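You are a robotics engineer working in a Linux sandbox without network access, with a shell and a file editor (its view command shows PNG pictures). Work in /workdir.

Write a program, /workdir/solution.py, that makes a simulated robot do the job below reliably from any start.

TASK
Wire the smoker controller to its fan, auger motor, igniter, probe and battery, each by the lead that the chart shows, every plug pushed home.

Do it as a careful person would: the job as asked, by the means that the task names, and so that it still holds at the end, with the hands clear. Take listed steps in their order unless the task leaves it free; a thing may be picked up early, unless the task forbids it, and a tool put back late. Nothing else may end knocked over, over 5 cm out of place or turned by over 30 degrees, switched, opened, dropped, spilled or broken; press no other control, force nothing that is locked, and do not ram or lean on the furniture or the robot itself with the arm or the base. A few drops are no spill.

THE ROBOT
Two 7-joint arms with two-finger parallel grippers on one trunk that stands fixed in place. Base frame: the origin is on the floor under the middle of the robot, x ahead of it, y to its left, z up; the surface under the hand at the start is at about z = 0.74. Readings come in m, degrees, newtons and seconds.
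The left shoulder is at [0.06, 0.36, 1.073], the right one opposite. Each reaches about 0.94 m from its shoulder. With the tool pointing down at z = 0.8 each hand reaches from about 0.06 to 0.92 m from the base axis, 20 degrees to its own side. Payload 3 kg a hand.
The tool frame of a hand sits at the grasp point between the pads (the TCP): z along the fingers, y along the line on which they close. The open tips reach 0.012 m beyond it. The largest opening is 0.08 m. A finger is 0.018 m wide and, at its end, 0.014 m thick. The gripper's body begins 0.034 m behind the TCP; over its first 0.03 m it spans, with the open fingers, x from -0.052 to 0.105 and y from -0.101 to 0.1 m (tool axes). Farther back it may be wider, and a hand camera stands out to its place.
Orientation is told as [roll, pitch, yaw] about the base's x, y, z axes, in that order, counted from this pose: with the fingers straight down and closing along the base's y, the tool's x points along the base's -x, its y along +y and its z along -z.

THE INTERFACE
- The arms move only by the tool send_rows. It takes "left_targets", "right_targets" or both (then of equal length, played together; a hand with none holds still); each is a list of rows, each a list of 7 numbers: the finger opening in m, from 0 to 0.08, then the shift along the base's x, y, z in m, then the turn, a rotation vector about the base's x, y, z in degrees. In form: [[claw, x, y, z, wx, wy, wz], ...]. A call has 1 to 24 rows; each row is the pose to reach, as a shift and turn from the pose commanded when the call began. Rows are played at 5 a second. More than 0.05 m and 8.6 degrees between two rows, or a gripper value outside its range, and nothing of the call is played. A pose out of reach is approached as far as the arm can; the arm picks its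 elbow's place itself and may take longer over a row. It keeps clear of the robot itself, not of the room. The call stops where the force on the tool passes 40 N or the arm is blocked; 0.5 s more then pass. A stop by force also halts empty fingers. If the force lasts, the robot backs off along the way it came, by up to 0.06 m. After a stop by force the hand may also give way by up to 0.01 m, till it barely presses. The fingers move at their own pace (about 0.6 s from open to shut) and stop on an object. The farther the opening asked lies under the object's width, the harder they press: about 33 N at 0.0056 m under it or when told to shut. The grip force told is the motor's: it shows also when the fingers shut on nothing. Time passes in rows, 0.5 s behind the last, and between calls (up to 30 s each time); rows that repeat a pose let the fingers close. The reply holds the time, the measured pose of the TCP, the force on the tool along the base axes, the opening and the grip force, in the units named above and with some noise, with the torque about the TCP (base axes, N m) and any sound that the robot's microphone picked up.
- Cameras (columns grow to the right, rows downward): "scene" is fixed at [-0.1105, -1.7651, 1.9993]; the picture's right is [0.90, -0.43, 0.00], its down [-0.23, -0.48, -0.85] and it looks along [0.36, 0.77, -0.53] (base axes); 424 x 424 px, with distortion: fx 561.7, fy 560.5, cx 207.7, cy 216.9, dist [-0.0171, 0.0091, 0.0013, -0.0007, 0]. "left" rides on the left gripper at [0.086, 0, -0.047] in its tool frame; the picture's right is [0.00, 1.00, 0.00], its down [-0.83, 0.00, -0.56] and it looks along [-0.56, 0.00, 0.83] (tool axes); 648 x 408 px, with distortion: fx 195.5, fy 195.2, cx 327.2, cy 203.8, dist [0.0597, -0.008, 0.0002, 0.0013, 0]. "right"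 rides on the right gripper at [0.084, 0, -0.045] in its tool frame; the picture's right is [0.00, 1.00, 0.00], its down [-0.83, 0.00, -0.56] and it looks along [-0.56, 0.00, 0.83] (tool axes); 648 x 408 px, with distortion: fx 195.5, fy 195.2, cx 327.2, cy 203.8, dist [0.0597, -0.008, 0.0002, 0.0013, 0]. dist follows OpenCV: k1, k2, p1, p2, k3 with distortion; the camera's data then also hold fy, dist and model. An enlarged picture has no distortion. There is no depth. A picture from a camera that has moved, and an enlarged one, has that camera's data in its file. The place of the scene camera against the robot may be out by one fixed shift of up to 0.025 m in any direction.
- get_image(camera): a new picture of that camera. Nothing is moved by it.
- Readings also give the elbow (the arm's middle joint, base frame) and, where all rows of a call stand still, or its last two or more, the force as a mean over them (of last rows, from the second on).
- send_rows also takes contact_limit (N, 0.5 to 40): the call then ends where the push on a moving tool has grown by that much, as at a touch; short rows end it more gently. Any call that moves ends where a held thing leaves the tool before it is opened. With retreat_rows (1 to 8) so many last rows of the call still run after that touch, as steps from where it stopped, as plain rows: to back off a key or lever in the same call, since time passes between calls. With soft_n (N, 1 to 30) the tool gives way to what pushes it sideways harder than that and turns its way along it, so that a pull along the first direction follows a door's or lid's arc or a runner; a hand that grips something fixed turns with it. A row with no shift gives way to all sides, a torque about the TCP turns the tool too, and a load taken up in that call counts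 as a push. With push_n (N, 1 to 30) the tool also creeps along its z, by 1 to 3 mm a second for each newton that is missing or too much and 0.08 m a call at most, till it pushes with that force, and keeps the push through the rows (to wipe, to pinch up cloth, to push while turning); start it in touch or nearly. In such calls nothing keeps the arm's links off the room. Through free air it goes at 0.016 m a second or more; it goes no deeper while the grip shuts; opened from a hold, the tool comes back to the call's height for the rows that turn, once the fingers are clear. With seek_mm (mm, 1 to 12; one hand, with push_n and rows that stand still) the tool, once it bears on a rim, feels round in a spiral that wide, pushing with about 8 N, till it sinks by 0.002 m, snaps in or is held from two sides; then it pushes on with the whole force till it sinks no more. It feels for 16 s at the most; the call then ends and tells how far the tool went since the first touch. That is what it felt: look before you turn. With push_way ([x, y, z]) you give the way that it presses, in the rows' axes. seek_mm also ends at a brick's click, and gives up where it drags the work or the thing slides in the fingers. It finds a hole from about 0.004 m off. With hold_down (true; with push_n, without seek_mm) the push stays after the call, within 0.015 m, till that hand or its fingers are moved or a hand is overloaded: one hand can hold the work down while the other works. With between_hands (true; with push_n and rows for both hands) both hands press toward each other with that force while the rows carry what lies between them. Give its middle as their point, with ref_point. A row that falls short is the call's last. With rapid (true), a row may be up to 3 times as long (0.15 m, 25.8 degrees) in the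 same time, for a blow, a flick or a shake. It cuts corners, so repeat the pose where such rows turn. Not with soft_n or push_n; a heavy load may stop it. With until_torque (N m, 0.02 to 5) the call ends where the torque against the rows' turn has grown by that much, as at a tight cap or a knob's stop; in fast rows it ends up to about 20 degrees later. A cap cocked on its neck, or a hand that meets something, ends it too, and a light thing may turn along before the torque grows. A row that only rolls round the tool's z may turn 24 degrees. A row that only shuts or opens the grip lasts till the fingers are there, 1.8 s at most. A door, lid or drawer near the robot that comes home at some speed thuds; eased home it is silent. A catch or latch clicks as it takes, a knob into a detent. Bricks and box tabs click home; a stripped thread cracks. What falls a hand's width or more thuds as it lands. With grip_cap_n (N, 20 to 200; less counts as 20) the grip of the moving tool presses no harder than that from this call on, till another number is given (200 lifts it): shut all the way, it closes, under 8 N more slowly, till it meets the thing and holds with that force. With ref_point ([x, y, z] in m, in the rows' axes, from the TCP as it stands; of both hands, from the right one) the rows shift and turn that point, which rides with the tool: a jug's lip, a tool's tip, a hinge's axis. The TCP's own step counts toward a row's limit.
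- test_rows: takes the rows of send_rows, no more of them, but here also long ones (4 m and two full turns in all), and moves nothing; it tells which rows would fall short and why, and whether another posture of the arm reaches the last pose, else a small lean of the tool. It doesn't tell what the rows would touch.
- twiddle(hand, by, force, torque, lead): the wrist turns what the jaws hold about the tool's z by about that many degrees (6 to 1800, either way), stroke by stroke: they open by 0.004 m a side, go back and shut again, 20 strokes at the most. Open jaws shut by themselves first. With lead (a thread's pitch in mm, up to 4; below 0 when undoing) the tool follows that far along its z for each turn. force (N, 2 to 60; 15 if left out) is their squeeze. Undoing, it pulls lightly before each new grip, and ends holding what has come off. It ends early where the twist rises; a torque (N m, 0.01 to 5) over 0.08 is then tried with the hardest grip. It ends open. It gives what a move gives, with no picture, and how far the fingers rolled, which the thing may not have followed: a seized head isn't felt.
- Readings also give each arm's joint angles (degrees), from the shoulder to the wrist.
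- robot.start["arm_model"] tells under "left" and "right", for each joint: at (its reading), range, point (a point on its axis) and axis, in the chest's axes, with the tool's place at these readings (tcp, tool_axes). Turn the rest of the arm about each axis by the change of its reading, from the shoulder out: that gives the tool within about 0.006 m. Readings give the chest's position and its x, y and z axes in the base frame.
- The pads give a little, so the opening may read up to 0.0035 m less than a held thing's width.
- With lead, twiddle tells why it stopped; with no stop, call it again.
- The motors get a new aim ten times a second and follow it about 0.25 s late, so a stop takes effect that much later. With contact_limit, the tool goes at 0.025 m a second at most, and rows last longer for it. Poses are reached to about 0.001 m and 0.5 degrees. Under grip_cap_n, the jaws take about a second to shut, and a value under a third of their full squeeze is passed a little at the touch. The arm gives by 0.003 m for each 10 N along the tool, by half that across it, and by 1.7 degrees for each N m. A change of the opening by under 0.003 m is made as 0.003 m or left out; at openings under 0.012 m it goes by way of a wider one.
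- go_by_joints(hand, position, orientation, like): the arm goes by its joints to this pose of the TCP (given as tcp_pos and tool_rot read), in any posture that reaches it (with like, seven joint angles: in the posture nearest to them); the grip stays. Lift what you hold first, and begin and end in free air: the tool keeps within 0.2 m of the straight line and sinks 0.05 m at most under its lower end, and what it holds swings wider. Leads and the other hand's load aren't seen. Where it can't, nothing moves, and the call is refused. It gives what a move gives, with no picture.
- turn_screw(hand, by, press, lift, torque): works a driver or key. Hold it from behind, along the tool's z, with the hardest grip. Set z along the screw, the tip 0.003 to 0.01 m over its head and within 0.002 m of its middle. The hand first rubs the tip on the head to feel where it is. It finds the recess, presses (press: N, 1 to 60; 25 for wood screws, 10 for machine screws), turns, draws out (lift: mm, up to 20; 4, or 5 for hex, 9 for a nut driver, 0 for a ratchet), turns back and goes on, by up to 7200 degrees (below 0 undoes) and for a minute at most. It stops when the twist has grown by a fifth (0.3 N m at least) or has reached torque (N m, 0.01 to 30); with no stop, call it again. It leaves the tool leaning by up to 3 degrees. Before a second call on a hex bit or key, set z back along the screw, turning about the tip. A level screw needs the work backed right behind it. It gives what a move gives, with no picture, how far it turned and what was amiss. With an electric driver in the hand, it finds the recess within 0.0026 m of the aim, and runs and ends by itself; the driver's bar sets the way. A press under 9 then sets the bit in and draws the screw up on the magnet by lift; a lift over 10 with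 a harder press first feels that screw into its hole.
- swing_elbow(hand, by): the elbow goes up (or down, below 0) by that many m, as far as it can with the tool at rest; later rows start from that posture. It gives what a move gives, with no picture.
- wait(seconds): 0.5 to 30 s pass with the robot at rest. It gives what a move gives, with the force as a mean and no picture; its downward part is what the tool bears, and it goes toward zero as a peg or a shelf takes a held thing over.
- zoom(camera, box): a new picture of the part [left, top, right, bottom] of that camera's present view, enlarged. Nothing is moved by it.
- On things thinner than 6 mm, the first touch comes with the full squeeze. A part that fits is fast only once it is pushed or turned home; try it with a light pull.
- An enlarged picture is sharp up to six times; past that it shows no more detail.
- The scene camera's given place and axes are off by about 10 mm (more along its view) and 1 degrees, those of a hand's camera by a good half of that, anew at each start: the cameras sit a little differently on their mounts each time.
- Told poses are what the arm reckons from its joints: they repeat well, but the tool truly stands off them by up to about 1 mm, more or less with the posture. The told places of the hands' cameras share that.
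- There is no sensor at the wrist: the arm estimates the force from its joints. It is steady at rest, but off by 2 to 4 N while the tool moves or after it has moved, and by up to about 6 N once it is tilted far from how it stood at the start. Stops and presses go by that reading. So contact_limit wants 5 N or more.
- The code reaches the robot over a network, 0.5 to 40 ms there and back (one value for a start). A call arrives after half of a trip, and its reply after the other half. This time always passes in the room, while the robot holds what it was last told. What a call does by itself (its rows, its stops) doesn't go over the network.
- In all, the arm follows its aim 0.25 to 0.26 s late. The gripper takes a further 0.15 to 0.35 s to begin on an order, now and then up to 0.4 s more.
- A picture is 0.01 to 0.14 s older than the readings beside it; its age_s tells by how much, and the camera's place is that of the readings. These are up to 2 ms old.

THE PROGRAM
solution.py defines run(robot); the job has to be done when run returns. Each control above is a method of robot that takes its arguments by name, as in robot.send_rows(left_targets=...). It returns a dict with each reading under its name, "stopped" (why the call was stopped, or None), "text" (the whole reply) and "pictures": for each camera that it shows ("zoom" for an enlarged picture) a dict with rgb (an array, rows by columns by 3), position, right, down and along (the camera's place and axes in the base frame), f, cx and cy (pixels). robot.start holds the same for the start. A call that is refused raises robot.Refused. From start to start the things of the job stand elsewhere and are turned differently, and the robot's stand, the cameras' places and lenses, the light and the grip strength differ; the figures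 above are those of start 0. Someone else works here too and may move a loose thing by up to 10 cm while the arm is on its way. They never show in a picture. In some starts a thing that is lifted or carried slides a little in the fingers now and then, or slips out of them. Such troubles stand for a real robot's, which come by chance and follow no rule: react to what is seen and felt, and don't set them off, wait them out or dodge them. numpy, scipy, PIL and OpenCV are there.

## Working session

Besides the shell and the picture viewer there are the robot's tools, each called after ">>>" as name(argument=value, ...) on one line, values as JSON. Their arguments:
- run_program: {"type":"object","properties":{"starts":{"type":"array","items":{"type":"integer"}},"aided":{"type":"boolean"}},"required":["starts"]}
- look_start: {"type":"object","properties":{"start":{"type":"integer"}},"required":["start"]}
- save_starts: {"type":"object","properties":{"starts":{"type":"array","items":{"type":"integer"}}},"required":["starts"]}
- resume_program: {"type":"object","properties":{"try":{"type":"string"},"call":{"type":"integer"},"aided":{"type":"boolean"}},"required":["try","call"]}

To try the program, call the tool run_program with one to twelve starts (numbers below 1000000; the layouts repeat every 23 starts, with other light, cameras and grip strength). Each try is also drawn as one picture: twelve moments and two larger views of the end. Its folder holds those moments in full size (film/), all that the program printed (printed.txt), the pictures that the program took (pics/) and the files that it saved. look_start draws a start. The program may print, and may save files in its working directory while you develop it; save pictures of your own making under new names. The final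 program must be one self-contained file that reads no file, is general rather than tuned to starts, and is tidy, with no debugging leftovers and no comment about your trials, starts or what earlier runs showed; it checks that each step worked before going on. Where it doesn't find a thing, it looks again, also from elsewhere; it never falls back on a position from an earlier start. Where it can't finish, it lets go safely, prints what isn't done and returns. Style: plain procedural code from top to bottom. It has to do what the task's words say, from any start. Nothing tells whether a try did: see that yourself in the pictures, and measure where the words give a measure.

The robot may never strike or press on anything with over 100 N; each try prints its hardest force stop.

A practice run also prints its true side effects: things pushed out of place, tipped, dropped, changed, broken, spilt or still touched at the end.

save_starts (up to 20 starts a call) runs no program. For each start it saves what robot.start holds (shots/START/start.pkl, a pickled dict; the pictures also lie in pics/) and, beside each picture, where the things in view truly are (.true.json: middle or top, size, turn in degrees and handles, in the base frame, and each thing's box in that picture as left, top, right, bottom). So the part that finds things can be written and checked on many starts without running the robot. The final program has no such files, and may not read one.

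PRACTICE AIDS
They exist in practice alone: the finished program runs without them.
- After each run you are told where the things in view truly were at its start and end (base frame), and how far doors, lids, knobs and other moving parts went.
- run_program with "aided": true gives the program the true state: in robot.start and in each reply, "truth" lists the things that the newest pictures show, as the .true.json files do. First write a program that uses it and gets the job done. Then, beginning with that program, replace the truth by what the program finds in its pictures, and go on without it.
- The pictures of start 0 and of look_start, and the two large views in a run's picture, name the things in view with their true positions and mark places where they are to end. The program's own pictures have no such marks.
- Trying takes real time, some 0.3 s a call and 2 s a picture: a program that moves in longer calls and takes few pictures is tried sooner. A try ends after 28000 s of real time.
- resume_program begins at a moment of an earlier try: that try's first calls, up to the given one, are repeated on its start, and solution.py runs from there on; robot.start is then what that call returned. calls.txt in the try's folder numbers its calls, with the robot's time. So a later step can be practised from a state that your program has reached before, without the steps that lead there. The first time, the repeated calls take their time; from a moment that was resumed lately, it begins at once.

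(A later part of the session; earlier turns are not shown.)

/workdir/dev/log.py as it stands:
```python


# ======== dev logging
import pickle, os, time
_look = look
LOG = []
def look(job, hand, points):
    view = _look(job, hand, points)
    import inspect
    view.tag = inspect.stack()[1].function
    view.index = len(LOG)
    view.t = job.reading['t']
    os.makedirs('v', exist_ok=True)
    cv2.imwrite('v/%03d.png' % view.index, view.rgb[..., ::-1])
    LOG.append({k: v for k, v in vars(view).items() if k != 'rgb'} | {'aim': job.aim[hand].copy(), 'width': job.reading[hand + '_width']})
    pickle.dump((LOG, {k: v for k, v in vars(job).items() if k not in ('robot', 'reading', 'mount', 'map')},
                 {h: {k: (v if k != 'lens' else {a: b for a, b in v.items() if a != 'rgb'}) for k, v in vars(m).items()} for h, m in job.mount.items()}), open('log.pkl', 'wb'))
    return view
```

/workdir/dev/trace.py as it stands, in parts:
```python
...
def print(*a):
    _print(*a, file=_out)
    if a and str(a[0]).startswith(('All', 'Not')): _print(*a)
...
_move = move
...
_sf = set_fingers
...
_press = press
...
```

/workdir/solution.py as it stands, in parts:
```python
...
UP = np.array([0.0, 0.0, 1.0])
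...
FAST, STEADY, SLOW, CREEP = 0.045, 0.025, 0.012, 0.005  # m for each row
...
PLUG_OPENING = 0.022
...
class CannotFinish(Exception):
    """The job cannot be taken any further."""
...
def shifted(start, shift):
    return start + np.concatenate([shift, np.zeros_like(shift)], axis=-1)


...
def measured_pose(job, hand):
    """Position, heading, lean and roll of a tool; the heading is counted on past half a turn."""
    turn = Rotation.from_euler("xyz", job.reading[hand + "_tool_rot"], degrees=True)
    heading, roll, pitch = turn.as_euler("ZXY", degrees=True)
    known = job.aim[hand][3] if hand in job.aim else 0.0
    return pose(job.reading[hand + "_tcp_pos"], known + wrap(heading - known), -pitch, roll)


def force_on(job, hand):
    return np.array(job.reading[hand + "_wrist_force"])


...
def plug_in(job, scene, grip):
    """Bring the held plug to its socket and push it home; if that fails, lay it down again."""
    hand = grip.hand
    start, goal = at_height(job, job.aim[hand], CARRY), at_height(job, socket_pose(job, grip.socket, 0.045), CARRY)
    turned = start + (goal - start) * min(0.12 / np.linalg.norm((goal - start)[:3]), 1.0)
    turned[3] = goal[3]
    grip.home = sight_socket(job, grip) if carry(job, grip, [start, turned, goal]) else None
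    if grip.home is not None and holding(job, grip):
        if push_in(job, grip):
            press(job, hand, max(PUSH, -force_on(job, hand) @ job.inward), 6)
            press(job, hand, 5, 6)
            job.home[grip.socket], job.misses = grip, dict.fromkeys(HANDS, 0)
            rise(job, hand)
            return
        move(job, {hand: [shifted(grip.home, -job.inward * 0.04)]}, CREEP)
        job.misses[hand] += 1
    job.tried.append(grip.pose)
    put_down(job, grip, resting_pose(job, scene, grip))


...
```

```bash
cd /workdir && for n in $(ls runs | grep 021_); do echo "== $n: $(grep -h '   push' runs/$n/trace.txt | awk '{printf "%s,%s,%s/%ss%s  ", $2,$3,$4,$8,($0 ~ /snap/ ? "!" : "")}')"; done | cut -c1-700; grep -h '   push' runs/021_start150/trace.txt | head -3
```

```text
== 021_start140: seek,2.4,-0.2/dts!  seek,2.7,-0.2/dts!  seek,2.0,0.2/dts!  seek,2.6,-0.1/dts!  seek,4.2,-0.0/dts!  seek,2.5,-0.1/dts!  seek,2.0,1.5/dts!  seek,2.0,1.4/dts!  
== 021_start142: seek,-1.1,1.1/dts  rock,0.8,0.9/dts!  seek,4.0,0.7/dts!  seek,4.1,1.0/dts!  seek,0.2,1.1/dts!  seek,5.3,0.7/dts!  seek,1.8,0.2/dts!  seek,4.7,0.2/dts!  seek,1.7,-0.1/dts  rock,3.9,-0.2/dts!  seek,3.1,0.0/dts!  seek,5.9,0.3/dts!  
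== 021_start143: seek,3.8,1.2/dts!  seek,5.6,1.2/dts!  seek,2.2,1.3/dts!  seek,4.7,1.3/dts!  seek,4.9,1.0/dts!  seek,0.4,0.1/dts!  seek,2.6,0.2/dts!  seek,2.1,0.1/dts!  seek,3.1,-0.2/dts!  seek,3.1,-0.1/dts!  
== 021_start145: seek,2.6,-0.5/dts!  seek,3.1,-0.3/dts!  seek,4.9,-0.8/dts!  seek,1.6,-0.8/dts!  seek,1.8,-0.9/dts!  seek,2.5,-1.0/dts!  seek,4.9,-0.9/dts!  seek,4.3,-0.6/dts!  seek,5.5,-1.1/dts!  seek,6.6,-0.8/dts!  
== 021_start146: seek,0.2,-1.6/dts!  seek,0.9,0.1/dts!  seek,3.9,-0.7/dts!  seek,0.3,-0.1/dts!  seek,1.3,-0.7/dts!  seek,1.0,-0.7/dts!  seek,3.8,-0.4/dts!  seek,3.4,-0.9/dts!  seek,4.4,-0.8/dts!  seek,3.8,-0.8/dts!  
== 021_start149: seek,1.5,-0.8/dts!  seek,3.3,-1.1/dts!  seek,4.9,-0.1/dts!  seek,0.5,-0.8/dts!  seek,2.3,-1.1/dts!  seek,4.7,-0.3/dts!  seek,5.1,-0.1/dts!  seek,3.3,0.0/dts!  seek,4.2,-0.4/dts!  seek,0.2,-0.8/dts  rock,0.4,-1.0/dts  rock,3.3,-0.7/dts  seek,-0.8,-0.2/dts  rock,1.8,-0.8/dts!  seek,5.2,-0.4/dts!  
== 021_start150: seek,3.0,0.2/dts!  seek,2.9,-0.1/dts!  seek,2.3,0.8/dts!  seek,1.5,0.2/dts!  seek,2.9,-0.0/dts!  seek,-0.8,-1.0/dts  rock,-0.6,-0.2/dts  rock,3.8,-0.2/dts  seek,-2.5,-0.4/dts  rock,-1.4,0.2/dts  rock,3.6,0.3/dts!  seek,1.5,0.9/dts!  seek,1.7,0.4/dts!  seek,2.9,0.9/dts!  seek,2.0,1.1/dts!  seek,2.9,1.0/dts!  
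== 021_start152: seek,1.0,0.1/dts  rock,2.6,0.1/dts  rock,5.4,-0.4/dts!  seek,5.7,-0.7/dts!  seek,1.6,0.8/dts  rock,2.7,0.6/dts  rock,7.4,0.6/dts!  seek,2.5,-0.6/dts!  seek,6.7,1.1/dts!  seek,1.8,0.2/dts  rock,3.5,0.3/dts  rock,7.6,1.2/dts!  seek,7.7,1.4/dts!  seek,5.4,1.3/dts!  seek,6.5,0.8/dts!  seek,3.4,1.6/dts!  
== 021_start155: seek,2.8,0.2/dts!  seek,2.0,-0.3/dts!  seek,1.7,-1.6/dts!  seek,1.8,-0.7/dts!  seek,2.4,-0.2/dts!  seek,2.5,-0.3/dts!  seek,2.8,-0.6/dts!  seek,2.4,-0.5/dts!  seek,3.4,-0.2/dts!  seek,4.1,-0.6/dts!  
== 021_start156: seek,-4.6,-0.5/dts  rock,-1.8,-0.4/dts!  seek,-0.7,-0.9/dts  rock,-1.1,-0.8/dts  rock,2.5,-0.6/dts  seek,0.6,-0.4/dts!  seek,3.1,0.8/dts!  seek,0.9,-0.6/dts!  seek,2.7,-0.6/dts!  seek,1.6,0.7/dts!  seek,0.1,-0.3/dts  rock,3.7,0.1/dts!  seek,2.5,0.7/dts!  seek,3.9,-0.2/dts!  seek,4.0,0.5/dts!  
== 021_start157: seek,0.8,-0.6/dts!  seek,3.8,-0.7/dts!  seek,3.7,-0.8/dts!  seek,3.6,-1.0/dts!  seek,3.6,-1.1/dts!  seek,3.1,-1.2/dts!  seek,2.4,0.1/dts!  seek,4.6,-0.7/dts!  seek,4.8,0.1/dts!  seek,4.7,0.4/dts!  
== 021_start158: seek,-2.2,-2.0/dts  rock,-0.9,-1.4/dts!  seek,3.1,-0.4/dts!  seek,1.5,-0.7/dts!  seek,2.2,-0.3/dts!  seek,-2.7,-0.4/dts!  seek,3.9,-0.8/dts!  seek,-1.6,-1.4/dts  rock,1.4,-1.1/dts!  seek,2.1,-0.2/dts!  seek,4.8,-0.9/dts!  seek,4.3,-0.6/dts!  
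   push seek 3.0 0.2 -0.7 lean 22 dt 4 snap F-2
   push seek 2.9 -0.1 -0.3 lean 21 dt 5 snap F-1
   push seek 2.3 0.8 1.1 lean 23 dt 3 snap F1
```

```bash
cd /workdir && cat > tmp/x40_body.py <<'EOF'

_COUNT = [0]
def _tell(job, hand, name, ref):
    d = (measured_pose(job, hand) - ref) * [1000, 1000, 1000, 1, 1, 1]
    return '%s(%.1f %.1f %.1f|%s)' % (name, *d[:3], ' '.join('%.0f' % f for f in force_on(job, hand)))
def _ramp(job, hand, ref, mode, forces=(11, 15, 19, 23, 27)):
    out = []
    for k, f in enumerate(forces):
        kw = dict(soft_n=4) if mode == 'soft' else {}
        rows = 12 if k == 0 else 7
        if mode == 'stir' and k > 0: kw, rows = dict(stir=0.0012), 12
        s = _press(job, hand, f, rows, **kw)
        out.append(_tell(job, hand, str(f), ref) + ('!' if s else ''))
        if s: break
    return s, ' '.join(out)
def _shoulder(job, hand, ref):
    _press(job, hand, 3, 6)
    _sf(job, hand, PLUG_OPENING)
    _move(job, {hand: [shifted(ref, -job.inward * 0.022)]}, CREEP, settle=1)
    w = _sf(job, hand, 0.0)
    s = _press(job, hand, 27) or _press(job, hand, 30, 24, stir=0.002)
    print('      shoulder w=%.4f' % w, _tell(job, hand, 'end', ref), s)
    return s
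def _regrip(job, hand, ref):
    _press(job, hand, 20, 5); _press(job, hand, 3, 6)
    _sf(job, hand, PLUG_OPENING)
    _move(job, {hand: [ref]}, CREEP, settle=2)
    _sf(job, hand, 0.0)
def push_in(job, grip):
    hand, near = grip.hand, shifted(grip.home, -job.inward * 0.012)
    _move(job, {hand: [shifted(near, -job.inward * 0.012), near]}, SLOW, settle=1)
    s, text = _ramp(job, hand, grip.home, 'stiff', (11, 15, 19, 23))
    print('   NATURAL', text)
    if not s:
        s, text = _ramp(job, hand, grip.home, 'soft', (23,)); print('      then soft', text)
    if not s:
        s, text = _ramp(job, hand, grip.home, 'stir', (23, 23)); print('      then stir', text)
    if not s:
        _move(job, {hand: [near]}, CREEP, settle=1)
        s = _press(job, hand, 22, 2, seek_mm=4); print('      then seek', _tell(job, hand, 'S', grip.home), s)
    if not s: s = _shoulder(job, hand, shifted(grip.home, job.inward * 0.001))
    if not s: raise CannotFinish('exp')
    _press(job, hand, 3, 8)
    y = (measured_pose(job, hand) - grip.home)[:3] @ job.left
    ref = shifted(grip.home, job.left * y + job.inward * 0.002)
    print('      unloaded', _tell(job, hand, '', grip.home))
    for mode, dy, dz in (('stiff', 0, 0), ('stiff', 0, 1.2), ('stiff', 0, -1.2), ('stiff', 1.2, 0), ('stiff', -1.2, 0), ('soft', 0, 0), ('soft', 0, -1.2), ('soft', 1.2, 0), ('stir', 0, -1.2), ('stir', 1.2, 0)):
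        _regrip(job, hand, ref)
        f0 = _tell(job, hand, 'grip', ref)
        _move(job, {hand: [shifted(ref, -job.inward * 0.02)]}, CREEP)
        _move(job, {hand: [shifted(ref, -job.inward * 0.013 + job.left * dy / 1000 + UP * dz / 1000)]}, CREEP, settle=1)
        f1 = _tell(job, hand, 'free', ref)
        s, text = _ramp(job, hand, ref, mode)
        print('   TRIAL', mode, dy, dz, f1, text)
        if not s and not _shoulder(job, hand, ref): raise CannotFinish('exp')
    _COUNT[0] += 1
    if _COUNT[0] == 2: raise CannotFinish('exp done')
    return True
EOF
cat src/[a-z]_*.py dev/log.py dev/trace.py tmp/x40_body.py > solution.py && sed -i 's/max(PUSH, -force_on(job, hand) @ job.inward)/PUSH/' solution.py && python3 -m py_compile solution.py && echo ok
```

```text
ok
```

>>> run_program(starts=[161,162,176,177,183,156])

```text
start 161: the program ran to its end; ended at 499 s after 309 calls; force stops 0; side effects: none; picture: runs/031_start161/film.png
truly, at the start (base frame, m): orange lead middle [0.634, -0.281, 0.745]; orange plug middle [0.575, -0.388, 0.746], turned 162.0 degrees; orange plug middle [0.616, -0.395, 0.746], turned 156.0 degrees; red lead middle [0.538, 0.132, 0.743]; red plug middle [0.575, 0.245, 0.746], turned -29.0 degrees; red plug middle [0.615, 0.226, 0.747], turned -45.0 degrees; purple lead middle [0.686, -0.377, 0.744]; purple plug middle [0.69, -0.493, 0.746], turned 11.0 degrees; purple plug middle [0.733, -0.491, 0.746], turned 14.0 degrees; green lead middle [0.632, 0.239, 0.742]; green plug middle [0.667, 0.354, 0.746], turned 14.0 degrees; green plug middle [0.706, 0.334, 0.746], turned 57.0 degrees; white lead middle [0.747, -0.172, 0.742]; white plug middle [0.714, -0.057, 0.746], turned 59.0 degrees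; white plug middle [0.757, -0.053, 0.746], turned 26.0 degrees
truly, at the end (base frame, m): orange lead middle [0.681, 0.168, 0.755]; orange plug middle [0.771, 0.035, 0.778], turned 149.0 degrees; orange plug middle [0.776, 0.295, 0.785], turned -108.0 degrees; red lead middle [0.658, 0.487, 0.745]; red plug middle [0.652, 0.383, 0.747], turned -169.0 degrees; red plug middle [0.683, 0.362, 0.747], turned 4.0 degrees; purple lead middle [0.685, -0.376, 0.742]; purple plug middle [0.69, -0.492, 0.747], turned 18.0 degrees; purple plug middle [0.73, -0.49, 0.747], turned 164.0 degrees; green lead middle [0.631, -0.512, 0.748]; green plug middle [0.636, -0.392, 0.747], turned 159.0 degrees; green plug middle [0.687, -0.409, 0.747], turned -178.0 degrees; white lead middle [0.711, -0.173, 0.742]; white plug middle [0.712, -0.059, 0.746], turned -11.0 degrees; white plug middle [0.757, -0.057, 0.746], turned -6.0 degrees; wiring chart middle [1.07, -0.134, 0.873], turned -86.0 degrees
Not done: FAN, AUGER, IGNITER, PROBE, POWER (exp).

start 162: the program ran to its end; ended at 474 s after 294 calls; force stops 0; side effects: none; picture: runs/031_start162/film.png
truly, at the start (base frame, m): orange lead middle [0.552, -0.032, 0.742]; orange plug middle [0.571, -0.15, 0.746], turned -166.0 degrees; orange plug middle [0.613, -0.135, 0.746], turned -167.0 degrees; red lead middle [0.618, 0.187, 0.742]; red plug middle [0.588, 0.303, 0.746], turned 173.0 degrees; red plug middle [0.632, 0.306, 0.746], turned 25.0 degrees; purple lead middle [0.708, -0.198, 0.742]; purple plug middle [0.653, -0.305, 0.746], turned 60.0 degrees; purple plug middle [0.695, -0.317, 0.746], turned 156.0 degrees; green lead middle [0.691, 0.342, 0.742]; green plug middle [0.661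, 0.457, 0.746], turned 57.0 degrees; green plug middle [0.704, 0.46, 0.746], turned 24.0 degrees; white lead middle [0.692, -0.002, 0.742]; white plug middle [0.667, 0.115, 0.746], turned 54.0 degrees; white plug middle [0.711, 0.117, 0.746], turned 30.0 degrees
truly, at the end (base frame, m): orange lead middle [0.683, 0.316, 0.768]; orange plug middle [0.775, 0.185, 0.785], turned -114.0 degrees; orange plug middle [0.776, 0.445, 0.785], turned 101.0 degrees; red lead middle [0.612, -0.337, 0.743]; red plug middle [0.608, -0.22, 0.747], turned 156.0 degrees; red plug middle [0.639, -0.22, 0.747], turned 50.0 degrees; purple lead middle [0.708, -0.198, 0.742]; purple plug middle [0.653, -0.305, 0.747], turned 60.0 degrees; purple plug middle [0.695, -0.317, 0.746], turned 156.0 degrees; green lead middle [0.63, 0.002, 0.743]; green plug middle [0.61, 0.12, 0.747], turned 120.0 degrees; green plug middle [0.652, 0.118, 0.747], turned 84.0 degrees; white lead middle [0.692, -0.002, 0.742]; white plug middle [0.667, 0.115, 0.746], turned 20.0 degrees; white plug middle [0.711, 0.117, 0.746], turned 30.0 degrees; wiring chart middle [1.096, -0.002, 0.873], turned -93.0 degrees
Not done: FAN, AUGER, IGNITER, PROBE, POWER (exp).

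start 176: the program ran to its end; ended at 624 s after 376 calls; force stops 0; side effects: none; picture: runs/031_start176/film.png
truly, at the start (base frame, m): orange lead middle [0.678, -0.188, 0.742]; orange plug middle [0.678, -0.309, 0.746], turned 21.0 degrees; orange plug middle [0.72, -0.299, 0.746], turned 169.0 degrees; red lead middle [0.575, 0.148, 0.744]; red plug middle [0.557, 0.27, 0.746], turned 11.0 degrees; red plug middle [0.591, 0.262, 0.747], turned -9.0 degrees; purple lead middle [0.626, -0.33, 0.742]; purple plug middle [0.662, -0.444, 0.746], turned 96.0 degrees; purple plug middle [0.701, -0.423, 0.746], turned -161.0 degrees; green lead middle [0.622, 0.231, 0.742]; green plug middle [0.663, 0.344, 0.746], turned -18.0 degrees; green plug middle [0.7, 0.319, 0.746], turned 138.0 degrees; white lead middle [0.696, -0.039, 0.742]; white plug middle [0.652, 0.073, 0.746], turned 30.0 degrees; white plug middle [0.696, 0.08, 0.746], turned 44.0 degrees
truly, at the end (base frame, m): orange lead middle [0.684, 0.197, 0.753]; orange plug middle [0.777, 0.084, 0.786], turned 95.0 degrees; orange plug middle [0.776, 0.334, 0.775], turned -127.0 degrees; red lead middle [0.676, 0.5, 0.743]; red plug middle [0.643, 0.381, 0.747], turned -47.0 degrees; red plug middle [0.609, 0.405, 0.747], turned -152.0 degrees; purple lead middle [0.631, -0.327, 0.742]; purple plug middle [0.662, -0.444, 0.747], turned 158.0 degrees; purple plug middle [0.701, -0.423, 0.747], turned 64.0 degrees; green lead middle [0.716, -0.46, 0.744]; green plug middle [0.689, -0.341, 0.748], turned -117.0 degrees; green plug middle [0.734, -0.344, 0.746], turned 177.0 degrees; white lead middle [0.611, -0.456, 0.743]; white plug middle [0.583, -0.341, 0.747], turned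 175.0 degrees; white plug middle [0.625, -0.337, 0.747], turned -112.0 degrees
Not done: FAN, AUGER, IGNITER, PROBE, POWER (exp).

start 177: the program ran to its end; ended at 241 s after 148 calls; force stops 1, the hardest at 40 N; side effects: none; picture: runs/031_start177/film.png
truly, at the start (base frame, m): orange lead middle [0.683, -0.079, 0.744]; orange plug middle [0.602, -0.161, 0.746], turned 150.0 degrees; orange plug middle [0.638, -0.195, 0.747], turned 162.0 degrees; red lead middle [0.668, 0.212, 0.742]; red plug middle [0.627, 0.325, 0.746], turned 168.0 degrees; red plug middle [0.671, 0.332, 0.746], turned 24.0 degrees; purple lead middle [0.693, -0.266, 0.744]; purple plug middle [0.677, -0.382, 0.746], turned 179.0 degrees; purple plug middle [0.719, -0.384, 0.746], turned -176.0 degrees; green lead middle [0.695, 0.343, 0.742]; green plug middle [0.686, 0.465, 0.746], turned 11.0 degrees; green plug middle [0.724, 0.443, 0.746], turned -20.0 degrees; white lead middle [0.664, -0.106, 0.747]; white plug middle [0.634, 0.01, 0.746], turned 14.0 degrees; white plug middle [0.694, 0.003, 0.746], turned -21.0 degrees
truly, at the end (base frame, m): orange lead middle [0.633, 0.438, 0.748]; orange plug middle [0.577, 0.313, 0.747], turned 174.0 degrees; orange plug middle [0.772, 0.395, 0.782], turned -150.0 degrees; red lead middle [0.614, -0.388, 0.743]; red plug middle [0.583, -0.272, 0.747], turned 6.0 degrees; red plug middle [0.628, -0.269, 0.747], turned 7.0 degrees; purple lead middle [0.727, -0.296, 0.743]; purple plug middle [0.702, -0.417, 0.747], turned 179.0 degrees; purple plug middle [0.773, -0.408, 0.747], turned 3.0 degrees; green lead middle [0.619, 0.576, 0.743]; green plug middle [0.688, 0.478, 0.746], turned -165.0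 degrees; green plug middle [0.673, 0.483, 0.746], turned 12.0 degrees; white lead middle [0.692, -0.078, 0.745]; white plug middle [0.632, 0.021, 0.747], turned 34.0 degrees; white plug middle [0.669, 0.035, 0.747], turned -168.0 degrees
Not done: FAN, AUGER, IGNITER, PROBE, POWER (exp).

start 183: the program ran to its end; ended at 354 s after 220 calls; force stops 0; side effects: none; picture: runs/031_start183/film.png
truly, at the start (base frame, m): orange lead middle [0.608, -0.11, 0.744]; orange plug middle [0.574, -0.226, 0.746], turned 176.0 degrees; orange plug middle [0.646, -0.229, 0.746], turned -176.0 degrees; red lead middle [0.718, 0.162, 0.742]; red plug middle [0.677, 0.275, 0.746], turned 178.0 degrees; red plug middle [0.72, 0.282, 0.746], turned 33.0 degrees; purple lead middle [0.653, -0.199, 0.742]; purple plug middle [0.65, -0.319, 0.746], turned 16.0 degrees; purple plug middle [0.693, -0.312, 0.746], turned 164.0 degrees; green lead middle [0.619, 0.238, 0.742]; green plug middle [0.592, 0.355, 0.746], turned 56.0 degrees; green plug middle [0.636, 0.357, 0.746], turned 22.0 degrees; white lead middle [0.717, -0.08, 0.742]; white plug middle [0.707, 0.039, 0.746], turned 60.0 degrees; white plug middle [0.75, 0.034, 0.746], turned 27.0 degrees
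truly, at the end (base frame, m): orange lead middle [0.637, 0.442, 0.747]; orange plug middle [0.6, 0.32, 0.747], turned 7.0 degrees; orange plug middle [0.771, 0.395, 0.78], turned 158.0 degrees; red lead middle [0.721, -0.407, 0.743]; red plug middle [0.705, -0.29, 0.746], turned 175.0 degrees; red plug middle [0.733, -0.289, 0.747], turned 6.0 degrees; purple lead middle [0.653, -0.199, 0.742]; purple plug middle [0.65, -0.319, 0.747], turned 51.0 degrees; purple plug middle [0.693, -0.311, 0.746], turned 166.0 degrees; green lead middle [0.643, -0.409, 0.743]; green plug middle [0.604, -0.293, 0.747], turned 179.0 degrees; green plug middle [0.659, -0.292, 0.747], turned 41.0 degrees; white lead middle [0.717, -0.08, 0.742]; white plug middle [0.707, 0.039, 0.746], turned 2.0 degrees; white plug middle [0.75, 0.034, 0.746], turned 2.0 degrees; wiring chart middle [1.066, 0.111, 0.873], turned -99.0 degrees
Not done: FAN, AUGER, IGNITER, PROBE, POWER (exp).

start 156: the program ran to its end; ended at 238 s after 152 calls; force stops 0; side effects: none; picture: runs/031_start156/film.png
truly, at the start (base frame, m): orange lead middle [0.604, -0.185, 0.742]; orange plug middle [0.581, -0.302, 0.746], turned 76.0 degrees; orange plug middle [0.625, -0.303, 0.746], turned 172.0 degrees; red lead middle [0.646, 0.292, 0.742]; red plug middle [0.623, 0.409, 0.746], turned 168.0 degrees; red plug middle [0.667, 0.41, 0.746], turned 28.0 degrees; purple lead middle [0.725, -0.139, 0.742]; purple plug middle [0.703, -0.257, 0.746], turned 89.0 degrees; purple plug middle [0.747, -0.257, 0.746], turned 174.0 degrees; green lead middle [0.747, 0.279, 0.742]; green plug middle [0.706, 0.391, 0.746], turned 64.0 degrees; green plug middle [0.749, 0.399, 0.746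], turned 30.0 degrees; white lead middle [0.734, -0.006, 0.744]; white plug middle [0.677, 0.095, 0.746], turned 32.0 degrees; white plug middle [0.719, 0.11, 0.746], turned 146.0 degrees
truly, at the end (base frame, m): orange lead middle [0.632, 0.431, 0.752]; orange plug middle [0.584, 0.301, 0.747], turned 180.0 degrees; orange plug middle [0.773, 0.395, 0.785], turned -134.0 degrees; red lead middle [0.666, -0.409, 0.743]; red plug middle [0.671, -0.289, 0.747], turned 135.0 degrees; red plug middle [0.718, -0.301, 0.747], turned 108.0 degrees; purple lead middle [0.725, -0.139, 0.742]; purple plug middle [0.703, -0.257, 0.747], turned 30.0 degrees; purple plug middle [0.747, -0.257, 0.746], turned 174.0 degrees; green lead middle [0.663, -0.096, 0.744]; green plug middle [0.593, 0.005, 0.747], turned 28.0 degrees; green plug middle [0.621, 0.009, 0.747], turned 34.0 degrees; white lead middle [0.734, -0.006, 0.744]; white plug middle [0.677, 0.095, 0.746], turned 35.0 degrees; white plug middle [0.719, 0.11, 0.746], turned 146.0 degrees; wiring chart middle [1.049, 0.102, 0.873], turned -87.0 degrees
Not done: FAN, AUGER, IGNITER, PROBE, POWER (exp).
```

```bash
cd /workdir; for n in 161 162 176 177 183 156; do echo "== $n"; grep -E "NATURAL|then |shoulder|unloaded|TRIAL|!!|plug_in|ring" runs/031_start$n/trace.txt | cut -c1-260; done
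```

```text
== 161
   plug_in socket 5 #129 v58
   ring [ 0.  -0.7  0.6]
   NATURAL 11(-2.3 0.4 -1.4|-9 1 -0) 15(2.0 0.5 -1.4|-12 1 1)!
      unloaded (2.0 0.5 -1.5|-3 -0 -2)
   !! #142 t224  ['heard: pop']
   TRIAL stiff 0 0 free(-12.2 -0.1 1.1|-1 0 -2) 11(-3.7 -0.1 1.6|-10 0 2) 15(0.2 -0.2 1.5|-14 -1 2)!
   !! #151 t238  ['heard: pop']
   TRIAL stiff 0 1.2 free(-12.4 0.0 1.3|-1 -0 -1) 11(-2.7 0.0 -0.0|-9 -1 -0) 15(0.5 -0.2 0.4|-16 -1 2)!
   !! #160 t253  ['heard: pop']
   TRIAL stiff 0 -1.2 free(-12.6 0.3 -0.2|-1 -1 -2) 11(-3.7 0.3 0.5|-10 -1 2) 15(0.4 0.0 0.6|-15 -1 4)!
   !! #169 t267  ['heard: pop']
   TRIAL stiff 1.2 0 free(-12.4 1.9 -0.8|-1 -0 -2) 11(-3.8 -0.2 -0.5|-10 -2 1) 15(0.6 -0.2 -0.2|-11 -2 1)!
   !! #178 t281  ['heard: pop']
   TRIAL stiff -1.2 0 free(-12.6 0.7 0.1|-2 -1 -1) 11(-4.0 -0.2 -0.4|-9 -1 1) 15(0.7 -0.2 -0.4|-12 -1 1)!
   !! #187 t296  ['heard: pop']
   TRIAL soft 0 0 free(-12.9 1.5 0.2|-2 0 -1) 11(-4.1 -0.3 0.2|-10 -1 1) 15(0.0 -0.2 0.2|-13 -2 2)!
   !! #196 t310  ['heard: pop']
   TRIAL soft 0 -1.2 free(-11.9 1.8 -0.7|-2 0 -0) 11(-6.6 0.2 -1.1|-11 -1 2) 15(-6.6 0.2 -1.0|-18 -2 4) 19(1.5 -0.3 -0.0|-17 -1 2)!
   !! #206 t327  ['heard: pop']
   TRIAL soft 1.2 0 free(-12.7 2.2 -0.0|0 1 -2) 11(-1.7 0.1 -0.3|-5 -4 -2) 15(0.9 0.1 -0.3|-14 -2 2)!
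   !! #215 t341  ['heard: pop']
   TRIAL stir 0 -1.2 free(-12.0 2.2 -0.8|-2 -0 -2) 11(-3.7 -0.1 -0.1|-7 -3 1) 15(1.3 -0.1 0.1|-13 -2 2)!
   !! #224 t357  ['heard: pop']
   TRIAL stir 1.2 0 free(-12.9 3.6 -0.7|-1 -1 -2) 11(-7.5 1.0 -1.0|-11 -3 0) 15(-0.2 0.0 -0.9|-12 -4 2)!
   plug_in socket 0 #247 v68
   ring [-0.   1.2  0.4]
   NATURAL 11(-4.8 0.1 -1.1|-11 1 -1) 15(-3.2 0.2 -1.1|-14 2 -2) 19(-1.9 0.2 -1.2|-17 4 -1) 23(2.3 -0.2 -1.3|-25 5 1)!
      unloaded (2.2 -0.1 -1.4|-5 2 -4)
   !! #262 t415  ['heard: pop']
   TRIAL stiff 0 0 free(-13.1 0.3 0.6|-2 0 -1) 11(-6.8 -0.2 0.3|-12 3 0) 15(-4.9 0.1 0.5|-14 4 0) 19(-3.9 -0.2 0.5|-18 5 1) 23(0.2 0.1 0.3|-25 5 3)!
   !! #273 t433  ['heard: pop']
   TRIAL stiff 0 1.2 free(-12.3 0.1 1.4|-1 0 -1) 11(-4.8 -0.1 1.1|-12 3 -1) 15(-4.2 -0.1 0.9|-14 4 -1) 19(-1.5 -0.2 1.1|-16 4 -2) 23(0.8 0.1 1.1|-23 3 -0)!
   !! #284 t451  ['heard: pop']
   TRIAL stiff 0 -1.2 free(-12.4 -0.4 -0.1|-0 -0 -1) 11(-7.7 -0.5 -0.6|-11 2 1) 15(-4.8 -0.3 0.2|-13 2 2) 19(-3.2 -0.3 -0.1|-19 3 3) 23(-0.1 -0.4 -0.6|-20 4 0)!
   !! #295 t469  ['heard: pop']
   TRIAL stiff 1.2 0 free(-12.2 0.8 0.6|-1 -0 -1) 11(-5.3 0.6 0.3|-11 1 1) 15(-3.7 0.2 0.5|-15 2 2) 19(-2.7 0.1 -0.4|-17 1 0) 23(-2.4 0.0 -0.6|-24 2 2) 27(-2.2 -0.1 -0.9|-29 4 3)
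      shoulder w=0.0000 end(9.4 -0.3 4.6|-28 4 8) False
== 162
   plug_in socket 5 #101 v49
   ring [-0.  -0.   0.3]
   NATURAL 11(-2.0 -0.8 -0.5|-9 -1 0) 15(1.8 -0.9 -0.5|-13 -2 0)!
      unloaded (1.8 -1.0 -0.6|-2 -0 -3)
   !! #114 t164  ['heard: pop']
   TRIAL stiff 0 0 free(-12.6 0.9 0.1|-3 -0 1) 11(-4.7 0.0 0.7|-10 -2 2) 15(-0.7 0.1 0.8|-12 -2 2)!
   !! #123 t178  ['heard: pop']
   TRIAL stiff 0 1.2 free(-13.6 0.2 1.4|-2 0 -0) 11(-5.0 -0.1 0.5|-8 -1 -2) 15(-0.7 -0.1 0.7|-12 -1 -1)!
   !! #132 t192  ['heard: pop']
   TRIAL stiff 0 -1.2 free(-12.4 0.0 -0.3|-2 -0 -1) 11(-7.1 0.4 -0.1|-11 -1 -1) 15(-2.6 0.4 -0.9|-14 -3 -1) 19(-2.4 0.3 -1.0|-20 -3 0) 23(-2.2 0.2 -1.3|-22 -4 0) 27(-1.7 0.2 -1.6|-26 -4 2)
      shoulder w=0.0024 end(-11.6 1.2 4.1|-26 -2 10) True
   !! #150 t228  ['heard: pop']
   TRIAL stiff 1.2 0 free(-11.8 0.5 -1.7|-2 0 -2) 11(-3.0 0.2 -2.2|-9 -0 -1) 15(0.6 0.2 -2.3|-12 -1 -1)!
   !! #159 t242  ['heard: pop']
   TRIAL stiff -1.2 0 free(-12.5 -1.2 1.0|-1 -1 -1) 11(-3.0 -0.1 0.3|-8 -0 1) 15(0.2 0.0 0.4|-13 -1 1)!
   !! #168 t256  ['heard: pop']
   TRIAL soft 0 0 free(-12.1 -1.1 0.4|-1 -1 -1) 11(-3.3 -0.2 0.1|-10 1 0) 15(0.6 0.2 0.4|-13 0 0)!
   !! #177 t270  ['heard: pop']
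   TRIAL soft 0 -1.2 free(-12.7 -0.8 -1.3|-2 -0 -0) 11(-7.3 -0.4 -0.8|-9 1 -0) 15(-2.4 0.0 -0.3|-11 0 2) 19(-0.1 0.0 -0.5|-17 0 2)!
   !! #187 t286  ['heard: pop']
   TRIAL soft 1.2 0 free(-13.2 0.2 -0.2|-2 -1 -0) 11(-4.9 0.3 0.1|-10 -2 1) 15(-3.5 0.5 0.2|-15 -3 2) 19(-3.3 0.5 -0.0|-21 -2 4) 23(-3.0 0.5 -0.3|-22 -1 3) 27(0.8 0.5 -0.1|-24 0 2)!
   !! #199 t306  ['heard: pop']
   TRIAL stir 0 -1.2 free(-13.1 0.0 -0.6|-2 -1 -0) 11(-4.9 0.0 -0.6|-9 -2 0) 15(-3.7 0.0 -1.0|-15 -1 2) 19(-3.5 0.0 -1.1|-19 -2 4) 23(-3.0 0.2 -1.6|-21 -2 3) 27(-1.7 0.2 -2.0|-28 -4 4)
      shoulder w=0.0020 end(-14.0 0.7 3.0|-29 -1 8) True
   !! #217 t344  ['heard: pop']
   TRIAL stir 1.2 0 free(-12.4 1.3 -0.6|-2 -1 -0) 11(-3.4 0.1 -0.8|-11 -2 2) 15(-2.6 0.1 -0.8|-14 -1 3) 19(-1.9 0.2 -0.6|-18 -2 4) 23(0.9 0.2 -0.3|-21 -1 5)!
   plug_in socket 0 #242 v59
   ring [0.  1.4 0.7]
   NATURAL 11(-3.2 -0.7 -0.5|-12 -0 0) 15(-2.7 -0.9 -0.5|-14 0 1) 19(-1.7 -1.2 -0.3|-20 0 2) 23(1.8 -1.0 -0.4|-19 -0 2)!
      unloaded (1.8 -0.8 -0.6|-3 -4 -3)
   !! #258 t408  ['heard: pop']
   TRIAL stiff 0 0 free(-11.7 1.1 1.0|-3 0 -1) 11(-5.8 0.0 1.2|-10 0 2) 15(-4.2 0.0 1.2|-14 0 2) 19(-3.5 0.0 0.8|-18 0 2) 23(-0.6 -0.2 1.2|-19 0 2)!
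   !! #269 t426  ['heard: pop']
   TRIAL stiff 0 1.2 free(-12.7 0.9 1.5|-1 -1 -1) 11(-5.7 -0.1 0.2|-10 -1 -0) 15(-5.0 0.1 0.2|-14 -2 0) 19(-4.4 -0.1 0.2|-19 -1 2) 23(0.2 -0.3 0.2|-24 -3 2)!
   !! #280 t444  ['heard: pop']
   TRIAL stiff 0 -1.2 free(-12.8 1.8 0.2|0 -1 -1) 11(-7.7 0.4 -0.1|-12 0 2) 15(-7.6 0.4 -0.1|-16 -0 2) 19(-7.5 0.3 -0.3|-19 0 2) 23(-2.6 0.0 -0.4|-20 -0 0) 27(-1.0 -0.1 -0.9|-26 -0 2)
      shoulder w=0.0024 end(-18.2 1.2 0.9|-29 -1 5) False
== 176
   plug_in socket 0 #124 v55
   ring [-0.  -0.1  0.9]
   NATURAL 11(-2.7 0.9 -0.3|-10 1 1) 15(-1.3 0.8 -0.4|-14 2 2) 19(2.7 0.7 -0.2|-18 4 4)!
      unloaded (2.6 0.8 -0.3|-2 1 0)
   !! #138 t223  ['heard: pop']
   TRIAL stiff 0 0 free(-12.7 -0.4 0.1|-1 1 0) 11(-5.1 -0.2 0.5|-10 3 1) 15(-3.8 -0.2 0.5|-14 4 2) 19(0.7 -0.0 0.5|-17 4 3)!
   !! #148 t239  ['heard: pop']
   TRIAL stiff 0 1.2 free(-12.7 0.1 1.1|-1 -0 -1) 11(-4.9 0.1 -0.6|-10 1 -2) 15(-3.1 -0.1 -0.7|-13 2 -2) 19(0.8 0.2 -0.5|-16 0 -2)!
   !! #158 t256  ['heard: pop']
   TRIAL stiff 0 -1.2 free(-12.3 0.1 0.6|0 1 -1) 11(-7.4 -0.6 0.6|-11 3 2) 15(-3.4 -0.5 1.0|-12 4 2) 19(0.6 -0.5 0.9|-18 5 4)!
   !! #168 t272  ['heard: pop']
   TRIAL stiff 1.2 0 free(-12.9 1.8 -0.2|-2 -0 -2) 11(-5.2 -0.0 -0.1|-10 0 -1) 15(-3.7 -0.2 0.0|-15 1 -0) 19(0.3 -0.1 0.0|-16 1 1)!
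   !! #178 t288  ['heard: pop']
   TRIAL stiff -1.2 0 free(-12.2 0.6 -0.6|-0 -1 -1) 11(-4.9 -0.2 0.1|-10 2 1) 15(-3.0 -0.4 0.1|-14 2 2) 19(0.0 -0.3 0.2|-18 3 3)!
   !! #188 t304  ['heard: pop']
   TRIAL soft 0 0 free(-12.9 0.3 -0.3|-2 0 -0) 11(-4.9 0.2 -0.3|-12 2 1) 15(-3.6 -0.1 -0.5|-13 2 1) 19(-0.7 -0.1 -0.4|-16 3 2)!
   !! #198 t321  ['heard: pop']
   TRIAL soft 0 -1.2 free(-13.5 1.0 -0.9|-2 -1 -2) 11(-7.7 0.3 -1.2|-11 2 0) 15(-4.2 -0.1 -0.6|-14 3 2) 19(-0.3 -0.3 -0.4|-15 2 1)!
   !! #208 t337  ['heard: pop']
   TRIAL soft 1.2 0 free(-13.2 1.9 -0.9|-3 -0 0) 11(-6.1 0.6 -0.6|-10 -1 1) 15(-4.9 0.3 -0.7|-14 -0 2) 19(-0.8 0.4 -0.5|-16 -1 2)!
   !! #218 t353  ['heard: pop']
   TRIAL stir 0 -1.2 free(-12.3 2.1 -0.6|-2 1 0) 11(-5.1 0.2 0.2|-11 0 2) 15(-3.2 0.2 -0.1|-15 1 3) 19(0.4 0.1 0.1|-20 1 5)!
   !! #228 t371  ['heard: pop']
   TRIAL stir 1.2 0 free(-13.2 3.4 -0.7|-2 1 -1) 11(-5.5 0.4 -0.2|-9 0 -0) 15(-2.3 0.4 -0.2|-15 0 2) 19(0.2 0.1 -0.1|-18 1 3)!
   plug_in socket 5 #252 v65
   ring [-0.  -1.8 -0.3]
   NATURAL 11(-2.8 0.5 -0.2|-10 0 -0) 15(-1.7 0.7 -0.4|-16 -0 2) 19(-1.1 0.8 -0.3|-20 1 3) 23(2.4 0.6 -0.2|-18 2 1)!
      unloaded (2.4 0.6 -0.4|0 2 -4)
   !! #267 t432  ['heard: pop']
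   TRIAL stiff 0 0 free(-13.6 -1.0 0.2|-1 0 -0) 11(-8.2 -0.2 0.5|-12 1 1) 15(-8.1 -0.1 0.5|-14 -0 2) 19(-8.1 -0.1 0.6|-18 -0 3) 23(-8.0 -0.0 0.5|-23 -0 4) 27(-0.1 0.2 0.1|-24 2 4)!
   !! #279 t452  ['heard: pop']
   TRIAL stiff 0 1.2 free(-12.2 -0.9 1.5|-1 -1 -2) 11(-5.0 0.1 1.5|-13 -0 1) 15(-4.6 -0.0 1.5|-15 0 1) 19(-3.4 -0.0 1.3|-18 0 1) 23(0.2 0.2 1.3|-19 0 2)!
   !! #290 t470  ['heard: pop']
   TRIAL stiff 0 -1.2 free(-12.4 -0.8 -0.7|-2 0 -1) 11(-8.0 -0.6 -0.3|-11 -0 1) 15(-7.9 -0.5 -0.2|-15 -0 2) 19(-7.8 -0.5 -0.1|-18 1 3) 23(-1.9 -0.2 -0.4|-18 1 2) 27(0.9 -0.0 -0.2|-28 2 6)!
   !! #302 t490  ['heard: pop']
   TRIAL stiff 1.2 0 free(-13.2 0.4 -0.2|-3 -0 1) 11(-8.6 0.5 -0.0|-7 0 1) 15(-8.5 0.4 0.2|-16 0 4) 19(-8.0 0.2 0.3|-16 0 2) 23(-3.4 -0.1 0.1|-19 -0 3) 27(-0.1 0.1 0.2|-28 1 6)!
   !! #314 t510  ['heard: pop']
   TRIAL stiff -1.2 0 free(-13.2 -0.7 -0.6|-2 0 -0) 11(-8.8 -0.7 -0.2|-11 -0 2) 15(-8.7 -0.7 -0.1|-16 0 2) 19(-6.1 -0.3 0.4|-11 0 2) 23(-2.7 -0.3 0.1|-19 1 3) 27(-0.1 -0.4 0.2|-27 0 5)!
   !! #326 t530  ['heard: pop']
   TRIAL soft 0 0 free(-13.4 -0.4 -0.5|-2 -0 -1) 11(-8.7 -0.4 -0.0|-8 -1 0) 15(-8.6 -0.4 0.1|-12 -1 1) 19(-8.6 -0.4 0.2|-19 -0 3) 23(-6.1 -0.0 1.1|-14 -1 2) 27(-0.3 -0.1 0.6|-23 0 4)!
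   !! #338 t550  ['heard: pop']
   TRIAL soft 0 -1.2 free(-12.9 0.2 -1.3|-2 -0 1) 11(-8.2 -0.6 -0.5|-11 -1 1) 15(-8.1 -0.6 -0.4|-16 -1 2) 19(-7.3 -0.2 -0.3|-20 -1 3) 23(-4.6 0.1 0.2|-14 -1 1) 27(0.7 -0.0 0.2|-25 -1 4)!
   !! #350 t570  ['heard: pop']
   TRIAL soft 1.2 0 free(-12.6 1.5 0.5|-2 -1 -1) 11(-7.2 0.6 1.0|-11 -1 1) 15(-7.1 0.6 1.1|-15 -1 2) 19(-7.0 0.6 0.6|-19 -1 2) 23(-3.9 0.2 0.7|-13 -1 1) 27(1.3 0.1 1.0|-27 -1 4)!
   !! #362 t590  ['heard: pop']
   TRIAL stir 0 -1.2 free(-13.2 0.8 -1.0|-2 0 -1) 11(-9.8 0.8 -0.9|-11 -0 1) 15(-9.4 0.5 -1.4|-15 -0 0) 19(-9.3 0.5 -2.0|-18 -1 -1) 23(-8.5 0.3 -3.4|-22 0 -1) 27(-7.8 0.5 -4.8|-25 -1 -1)
      shoulder w=0.0000 end(8.9 -2.2 3.1|-30 -3 9) False
== 177
   plug_in socket 5 #119 v55
   ring [ 0.   0.3 -0.1]
   NATURAL 11(-3.2 -1.2 -0.8|-8 -0 -4) 15(-2.5 -1.5 -0.7|-14 -1 -2) 19(-1.8 -1.3 -0.9|-18 0 -2) 23(2.7 -1.4 -1.3|-17 -1 -2)!
      unloaded (2.7 -1.4 -1.4|-3 -1 -6)
   !! #134 t216  ['heard: pop']
   TRIAL stiff 0 0 free(-11.7 1.6 1.3|-1 0 -3) 11(-5.0 0.3 1.3|-10 -0 -0) 15(-4.2 0.2 1.4|-17 1 0) 19(-3.7 0.2 1.0|-19 0 0) 23(-2.9 -0.1 -0.7|-22 -0 0) 27(-2.2 0.1 -0.7|-26 -1 1)
   !! #146 t238 stopped in row 3 (left hand): the force on the tool passed its limit at 40 N (the readings are from after the stop); the commanded pose is now the measured one []
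      shoulder w=0.0000 end(9.7 1.8 5.9|-7 1 2) False
== 183
   plug_in socket 5 #103 v49
   ring [ 0.   1.2 -0.7]
   NATURAL 11(-4.1 -0.3 -0.6|-11 -2 0) 15(-2.9 -0.4 -0.5|-16 -2 1) 19(-0.8 -0.4 -0.5|-17 -2 2) 23(1.7 -0.6 -0.6|-25 -3 5)!
      unloaded (1.6 -0.6 -0.7|-3 -2 -2)
   !! #118 t174  ['heard: pop']
   TRIAL stiff 0 0 free(-13.2 1.0 0.7|-0 -2 1) 11(-5.4 -0.1 0.6|-11 -1 2) 15(-4.3 -0.1 0.5|-15 -2 2) 19(-2.4 0.0 0.7|-17 -1 3) 23(0.1 0.1 0.5|-25 -2 6)!
   !! #129 t192  ['heard: pop']
   TRIAL stiff 0 1.2 free(-12.1 0.7 1.0|-1 -0 -0) 11(-4.7 0.4 0.3|-11 -2 1) 15(-3.6 0.4 0.4|-15 -1 2) 19(-1.9 0.3 0.6|-17 -2 3) 23(1.2 0.2 0.3|-25 -2 5)!
   !! #140 t210  ['heard: pop']
   TRIAL stiff 0 -1.2 free(-11.9 0.6 -0.3|-2 -1 0) 11(-7.0 0.6 -0.1|-10 -2 3) 15(-7.0 0.6 0.0|-16 -2 4) 19(-2.6 0.3 0.8|-18 -2 5) 23(1.7 0.3 0.6|-19 -2 5)!
   !! #151 t229  ['heard: pop']
   TRIAL stiff 1.2 0 free(-12.4 1.1 -0.4|-2 -1 -1) 11(-7.4 1.3 -0.8|-10 -3 1) 15(-4.3 -0.2 -0.6|-15 -2 1) 19(-1.7 0.1 -0.6|-15 -4 2) 23(0.8 0.0 -0.3|-21 -3 4)!
   !! #162 t247  ['heard: pop']
   TRIAL stiff -1.2 0 free(-12.1 1.0 0.3|1 -2 -0) 11(-4.9 0.2 -0.2|-8 -0 2) 15(-3.2 0.3 0.1|-15 -0 2) 19(-0.6 0.2 0.2|-15 -1 2) 23(1.6 0.2 0.4|-25 -2 4)!
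   !! #173 t265  ['heard: pop']
   TRIAL soft 0 0 free(-13.6 0.6 0.2|-1 -0 1) 11(-7.5 0.3 -0.1|-10 -1 1) 15(-4.7 0.2 -0.1|-15 0 3) 19(-3.4 0.4 0.0|-17 -1 4) 23(0.0 0.0 0.1|-22 -2 5)!
   !! #184 t283  ['heard: pop']
   TRIAL soft 0 -1.2 free(-12.8 0.0 -0.9|-2 0 1) 11(-7.7 0.3 -1.4|-12 -1 4) 15(-7.7 0.3 -1.3|-15 -2 5) 19(-3.9 -0.1 -0.1|-14 -1 3) 23(0.7 0.0 0.1|-22 -0 6)!
   !! #195 t302  ['heard: pop']
   TRIAL soft 1.2 0 free(-11.8 1.4 0.2|-0 -2 0) 11(-4.2 0.4 0.3|-9 -4 2) 15(-3.0 0.4 0.4|-16 -4 3) 19(-0.9 0.2 0.5|-16 -3 1) 23(1.0 0.2 0.6|-21 -3 3)!
   !! #206 t320  ['heard: pop']
   TRIAL stir 0 -1.2 free(-12.1 1.0 0.2|-2 -2 0) 11(-7.6 0.5 0.5|-13 -2 3) 15(-4.2 0.4 -0.2|-14 -2 3) 19(-2.6 0.6 -0.5|-19 -3 2) 23(-2.4 0.6 -0.6|-23 -2 3) 27(-2.2 0.6 -0.7|-26 -3 3)
      shoulder w=0.0000 end(9.0 0.1 5.4|-30 -1 13) False
== 156
   plug_in socket 5 #101 v49
   ring [ 0.   0.  -0.5]
   NATURAL 11(-3.1 -0.7 -0.9|-11 -0 -2) 15(-2.3 -0.6 -0.8|-15 -0 -2) 19(-0.6 -0.6 -1.1|-15 -1 -1) 23(2.8 -0.8 -1.4|-22 0 -0)!
      unloaded (2.7 -0.8 -1.5|-4 0 -5)
   !! #116 t172  ['heard: pop']
   TRIAL stiff 0 0 free(-12.6 -0.1 1.0|-1 2 -3) 11(-6.9 0.7 1.4|-10 3 -1) 15(-6.9 0.7 1.5|-17 3 1) 19(-3.4 0.5 1.5|-17 1 0) 23(0.9 0.2 1.7|-22 0 1)!
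   !! #127 t190  ['heard: pop']
   TRIAL stiff 0 1.2 free(-12.6 -0.0 0.7|-2 1 -3) 11(-5.2 -0.0 0.6|-10 1 -3) 15(-4.5 0.2 0.6|-14 1 -1) 19(-2.1 0.1 0.7|-17 2 -3) 23(0.5 -0.0 0.6|-21 1 -1)!
   !! #138 t208  ['heard: pop']
   TRIAL stiff 0 -1.2 free(-12.5 0.3 -1.1|-2 -1 -2) 11(-7.9 -0.1 -0.1|-9 2 -2) 15(-7.9 -0.2 -0.0|-13 3 -1) 19(-7.8 -0.1 0.1|-19 2 0) 23(-2.6 0.1 -0.4|-23 1 2) 27(-2.3 0.1 -0.7|-27 2 3)
      shoulder w=0.0021 end(-19.5 0.1 0.2|-31 -0 5) False
```

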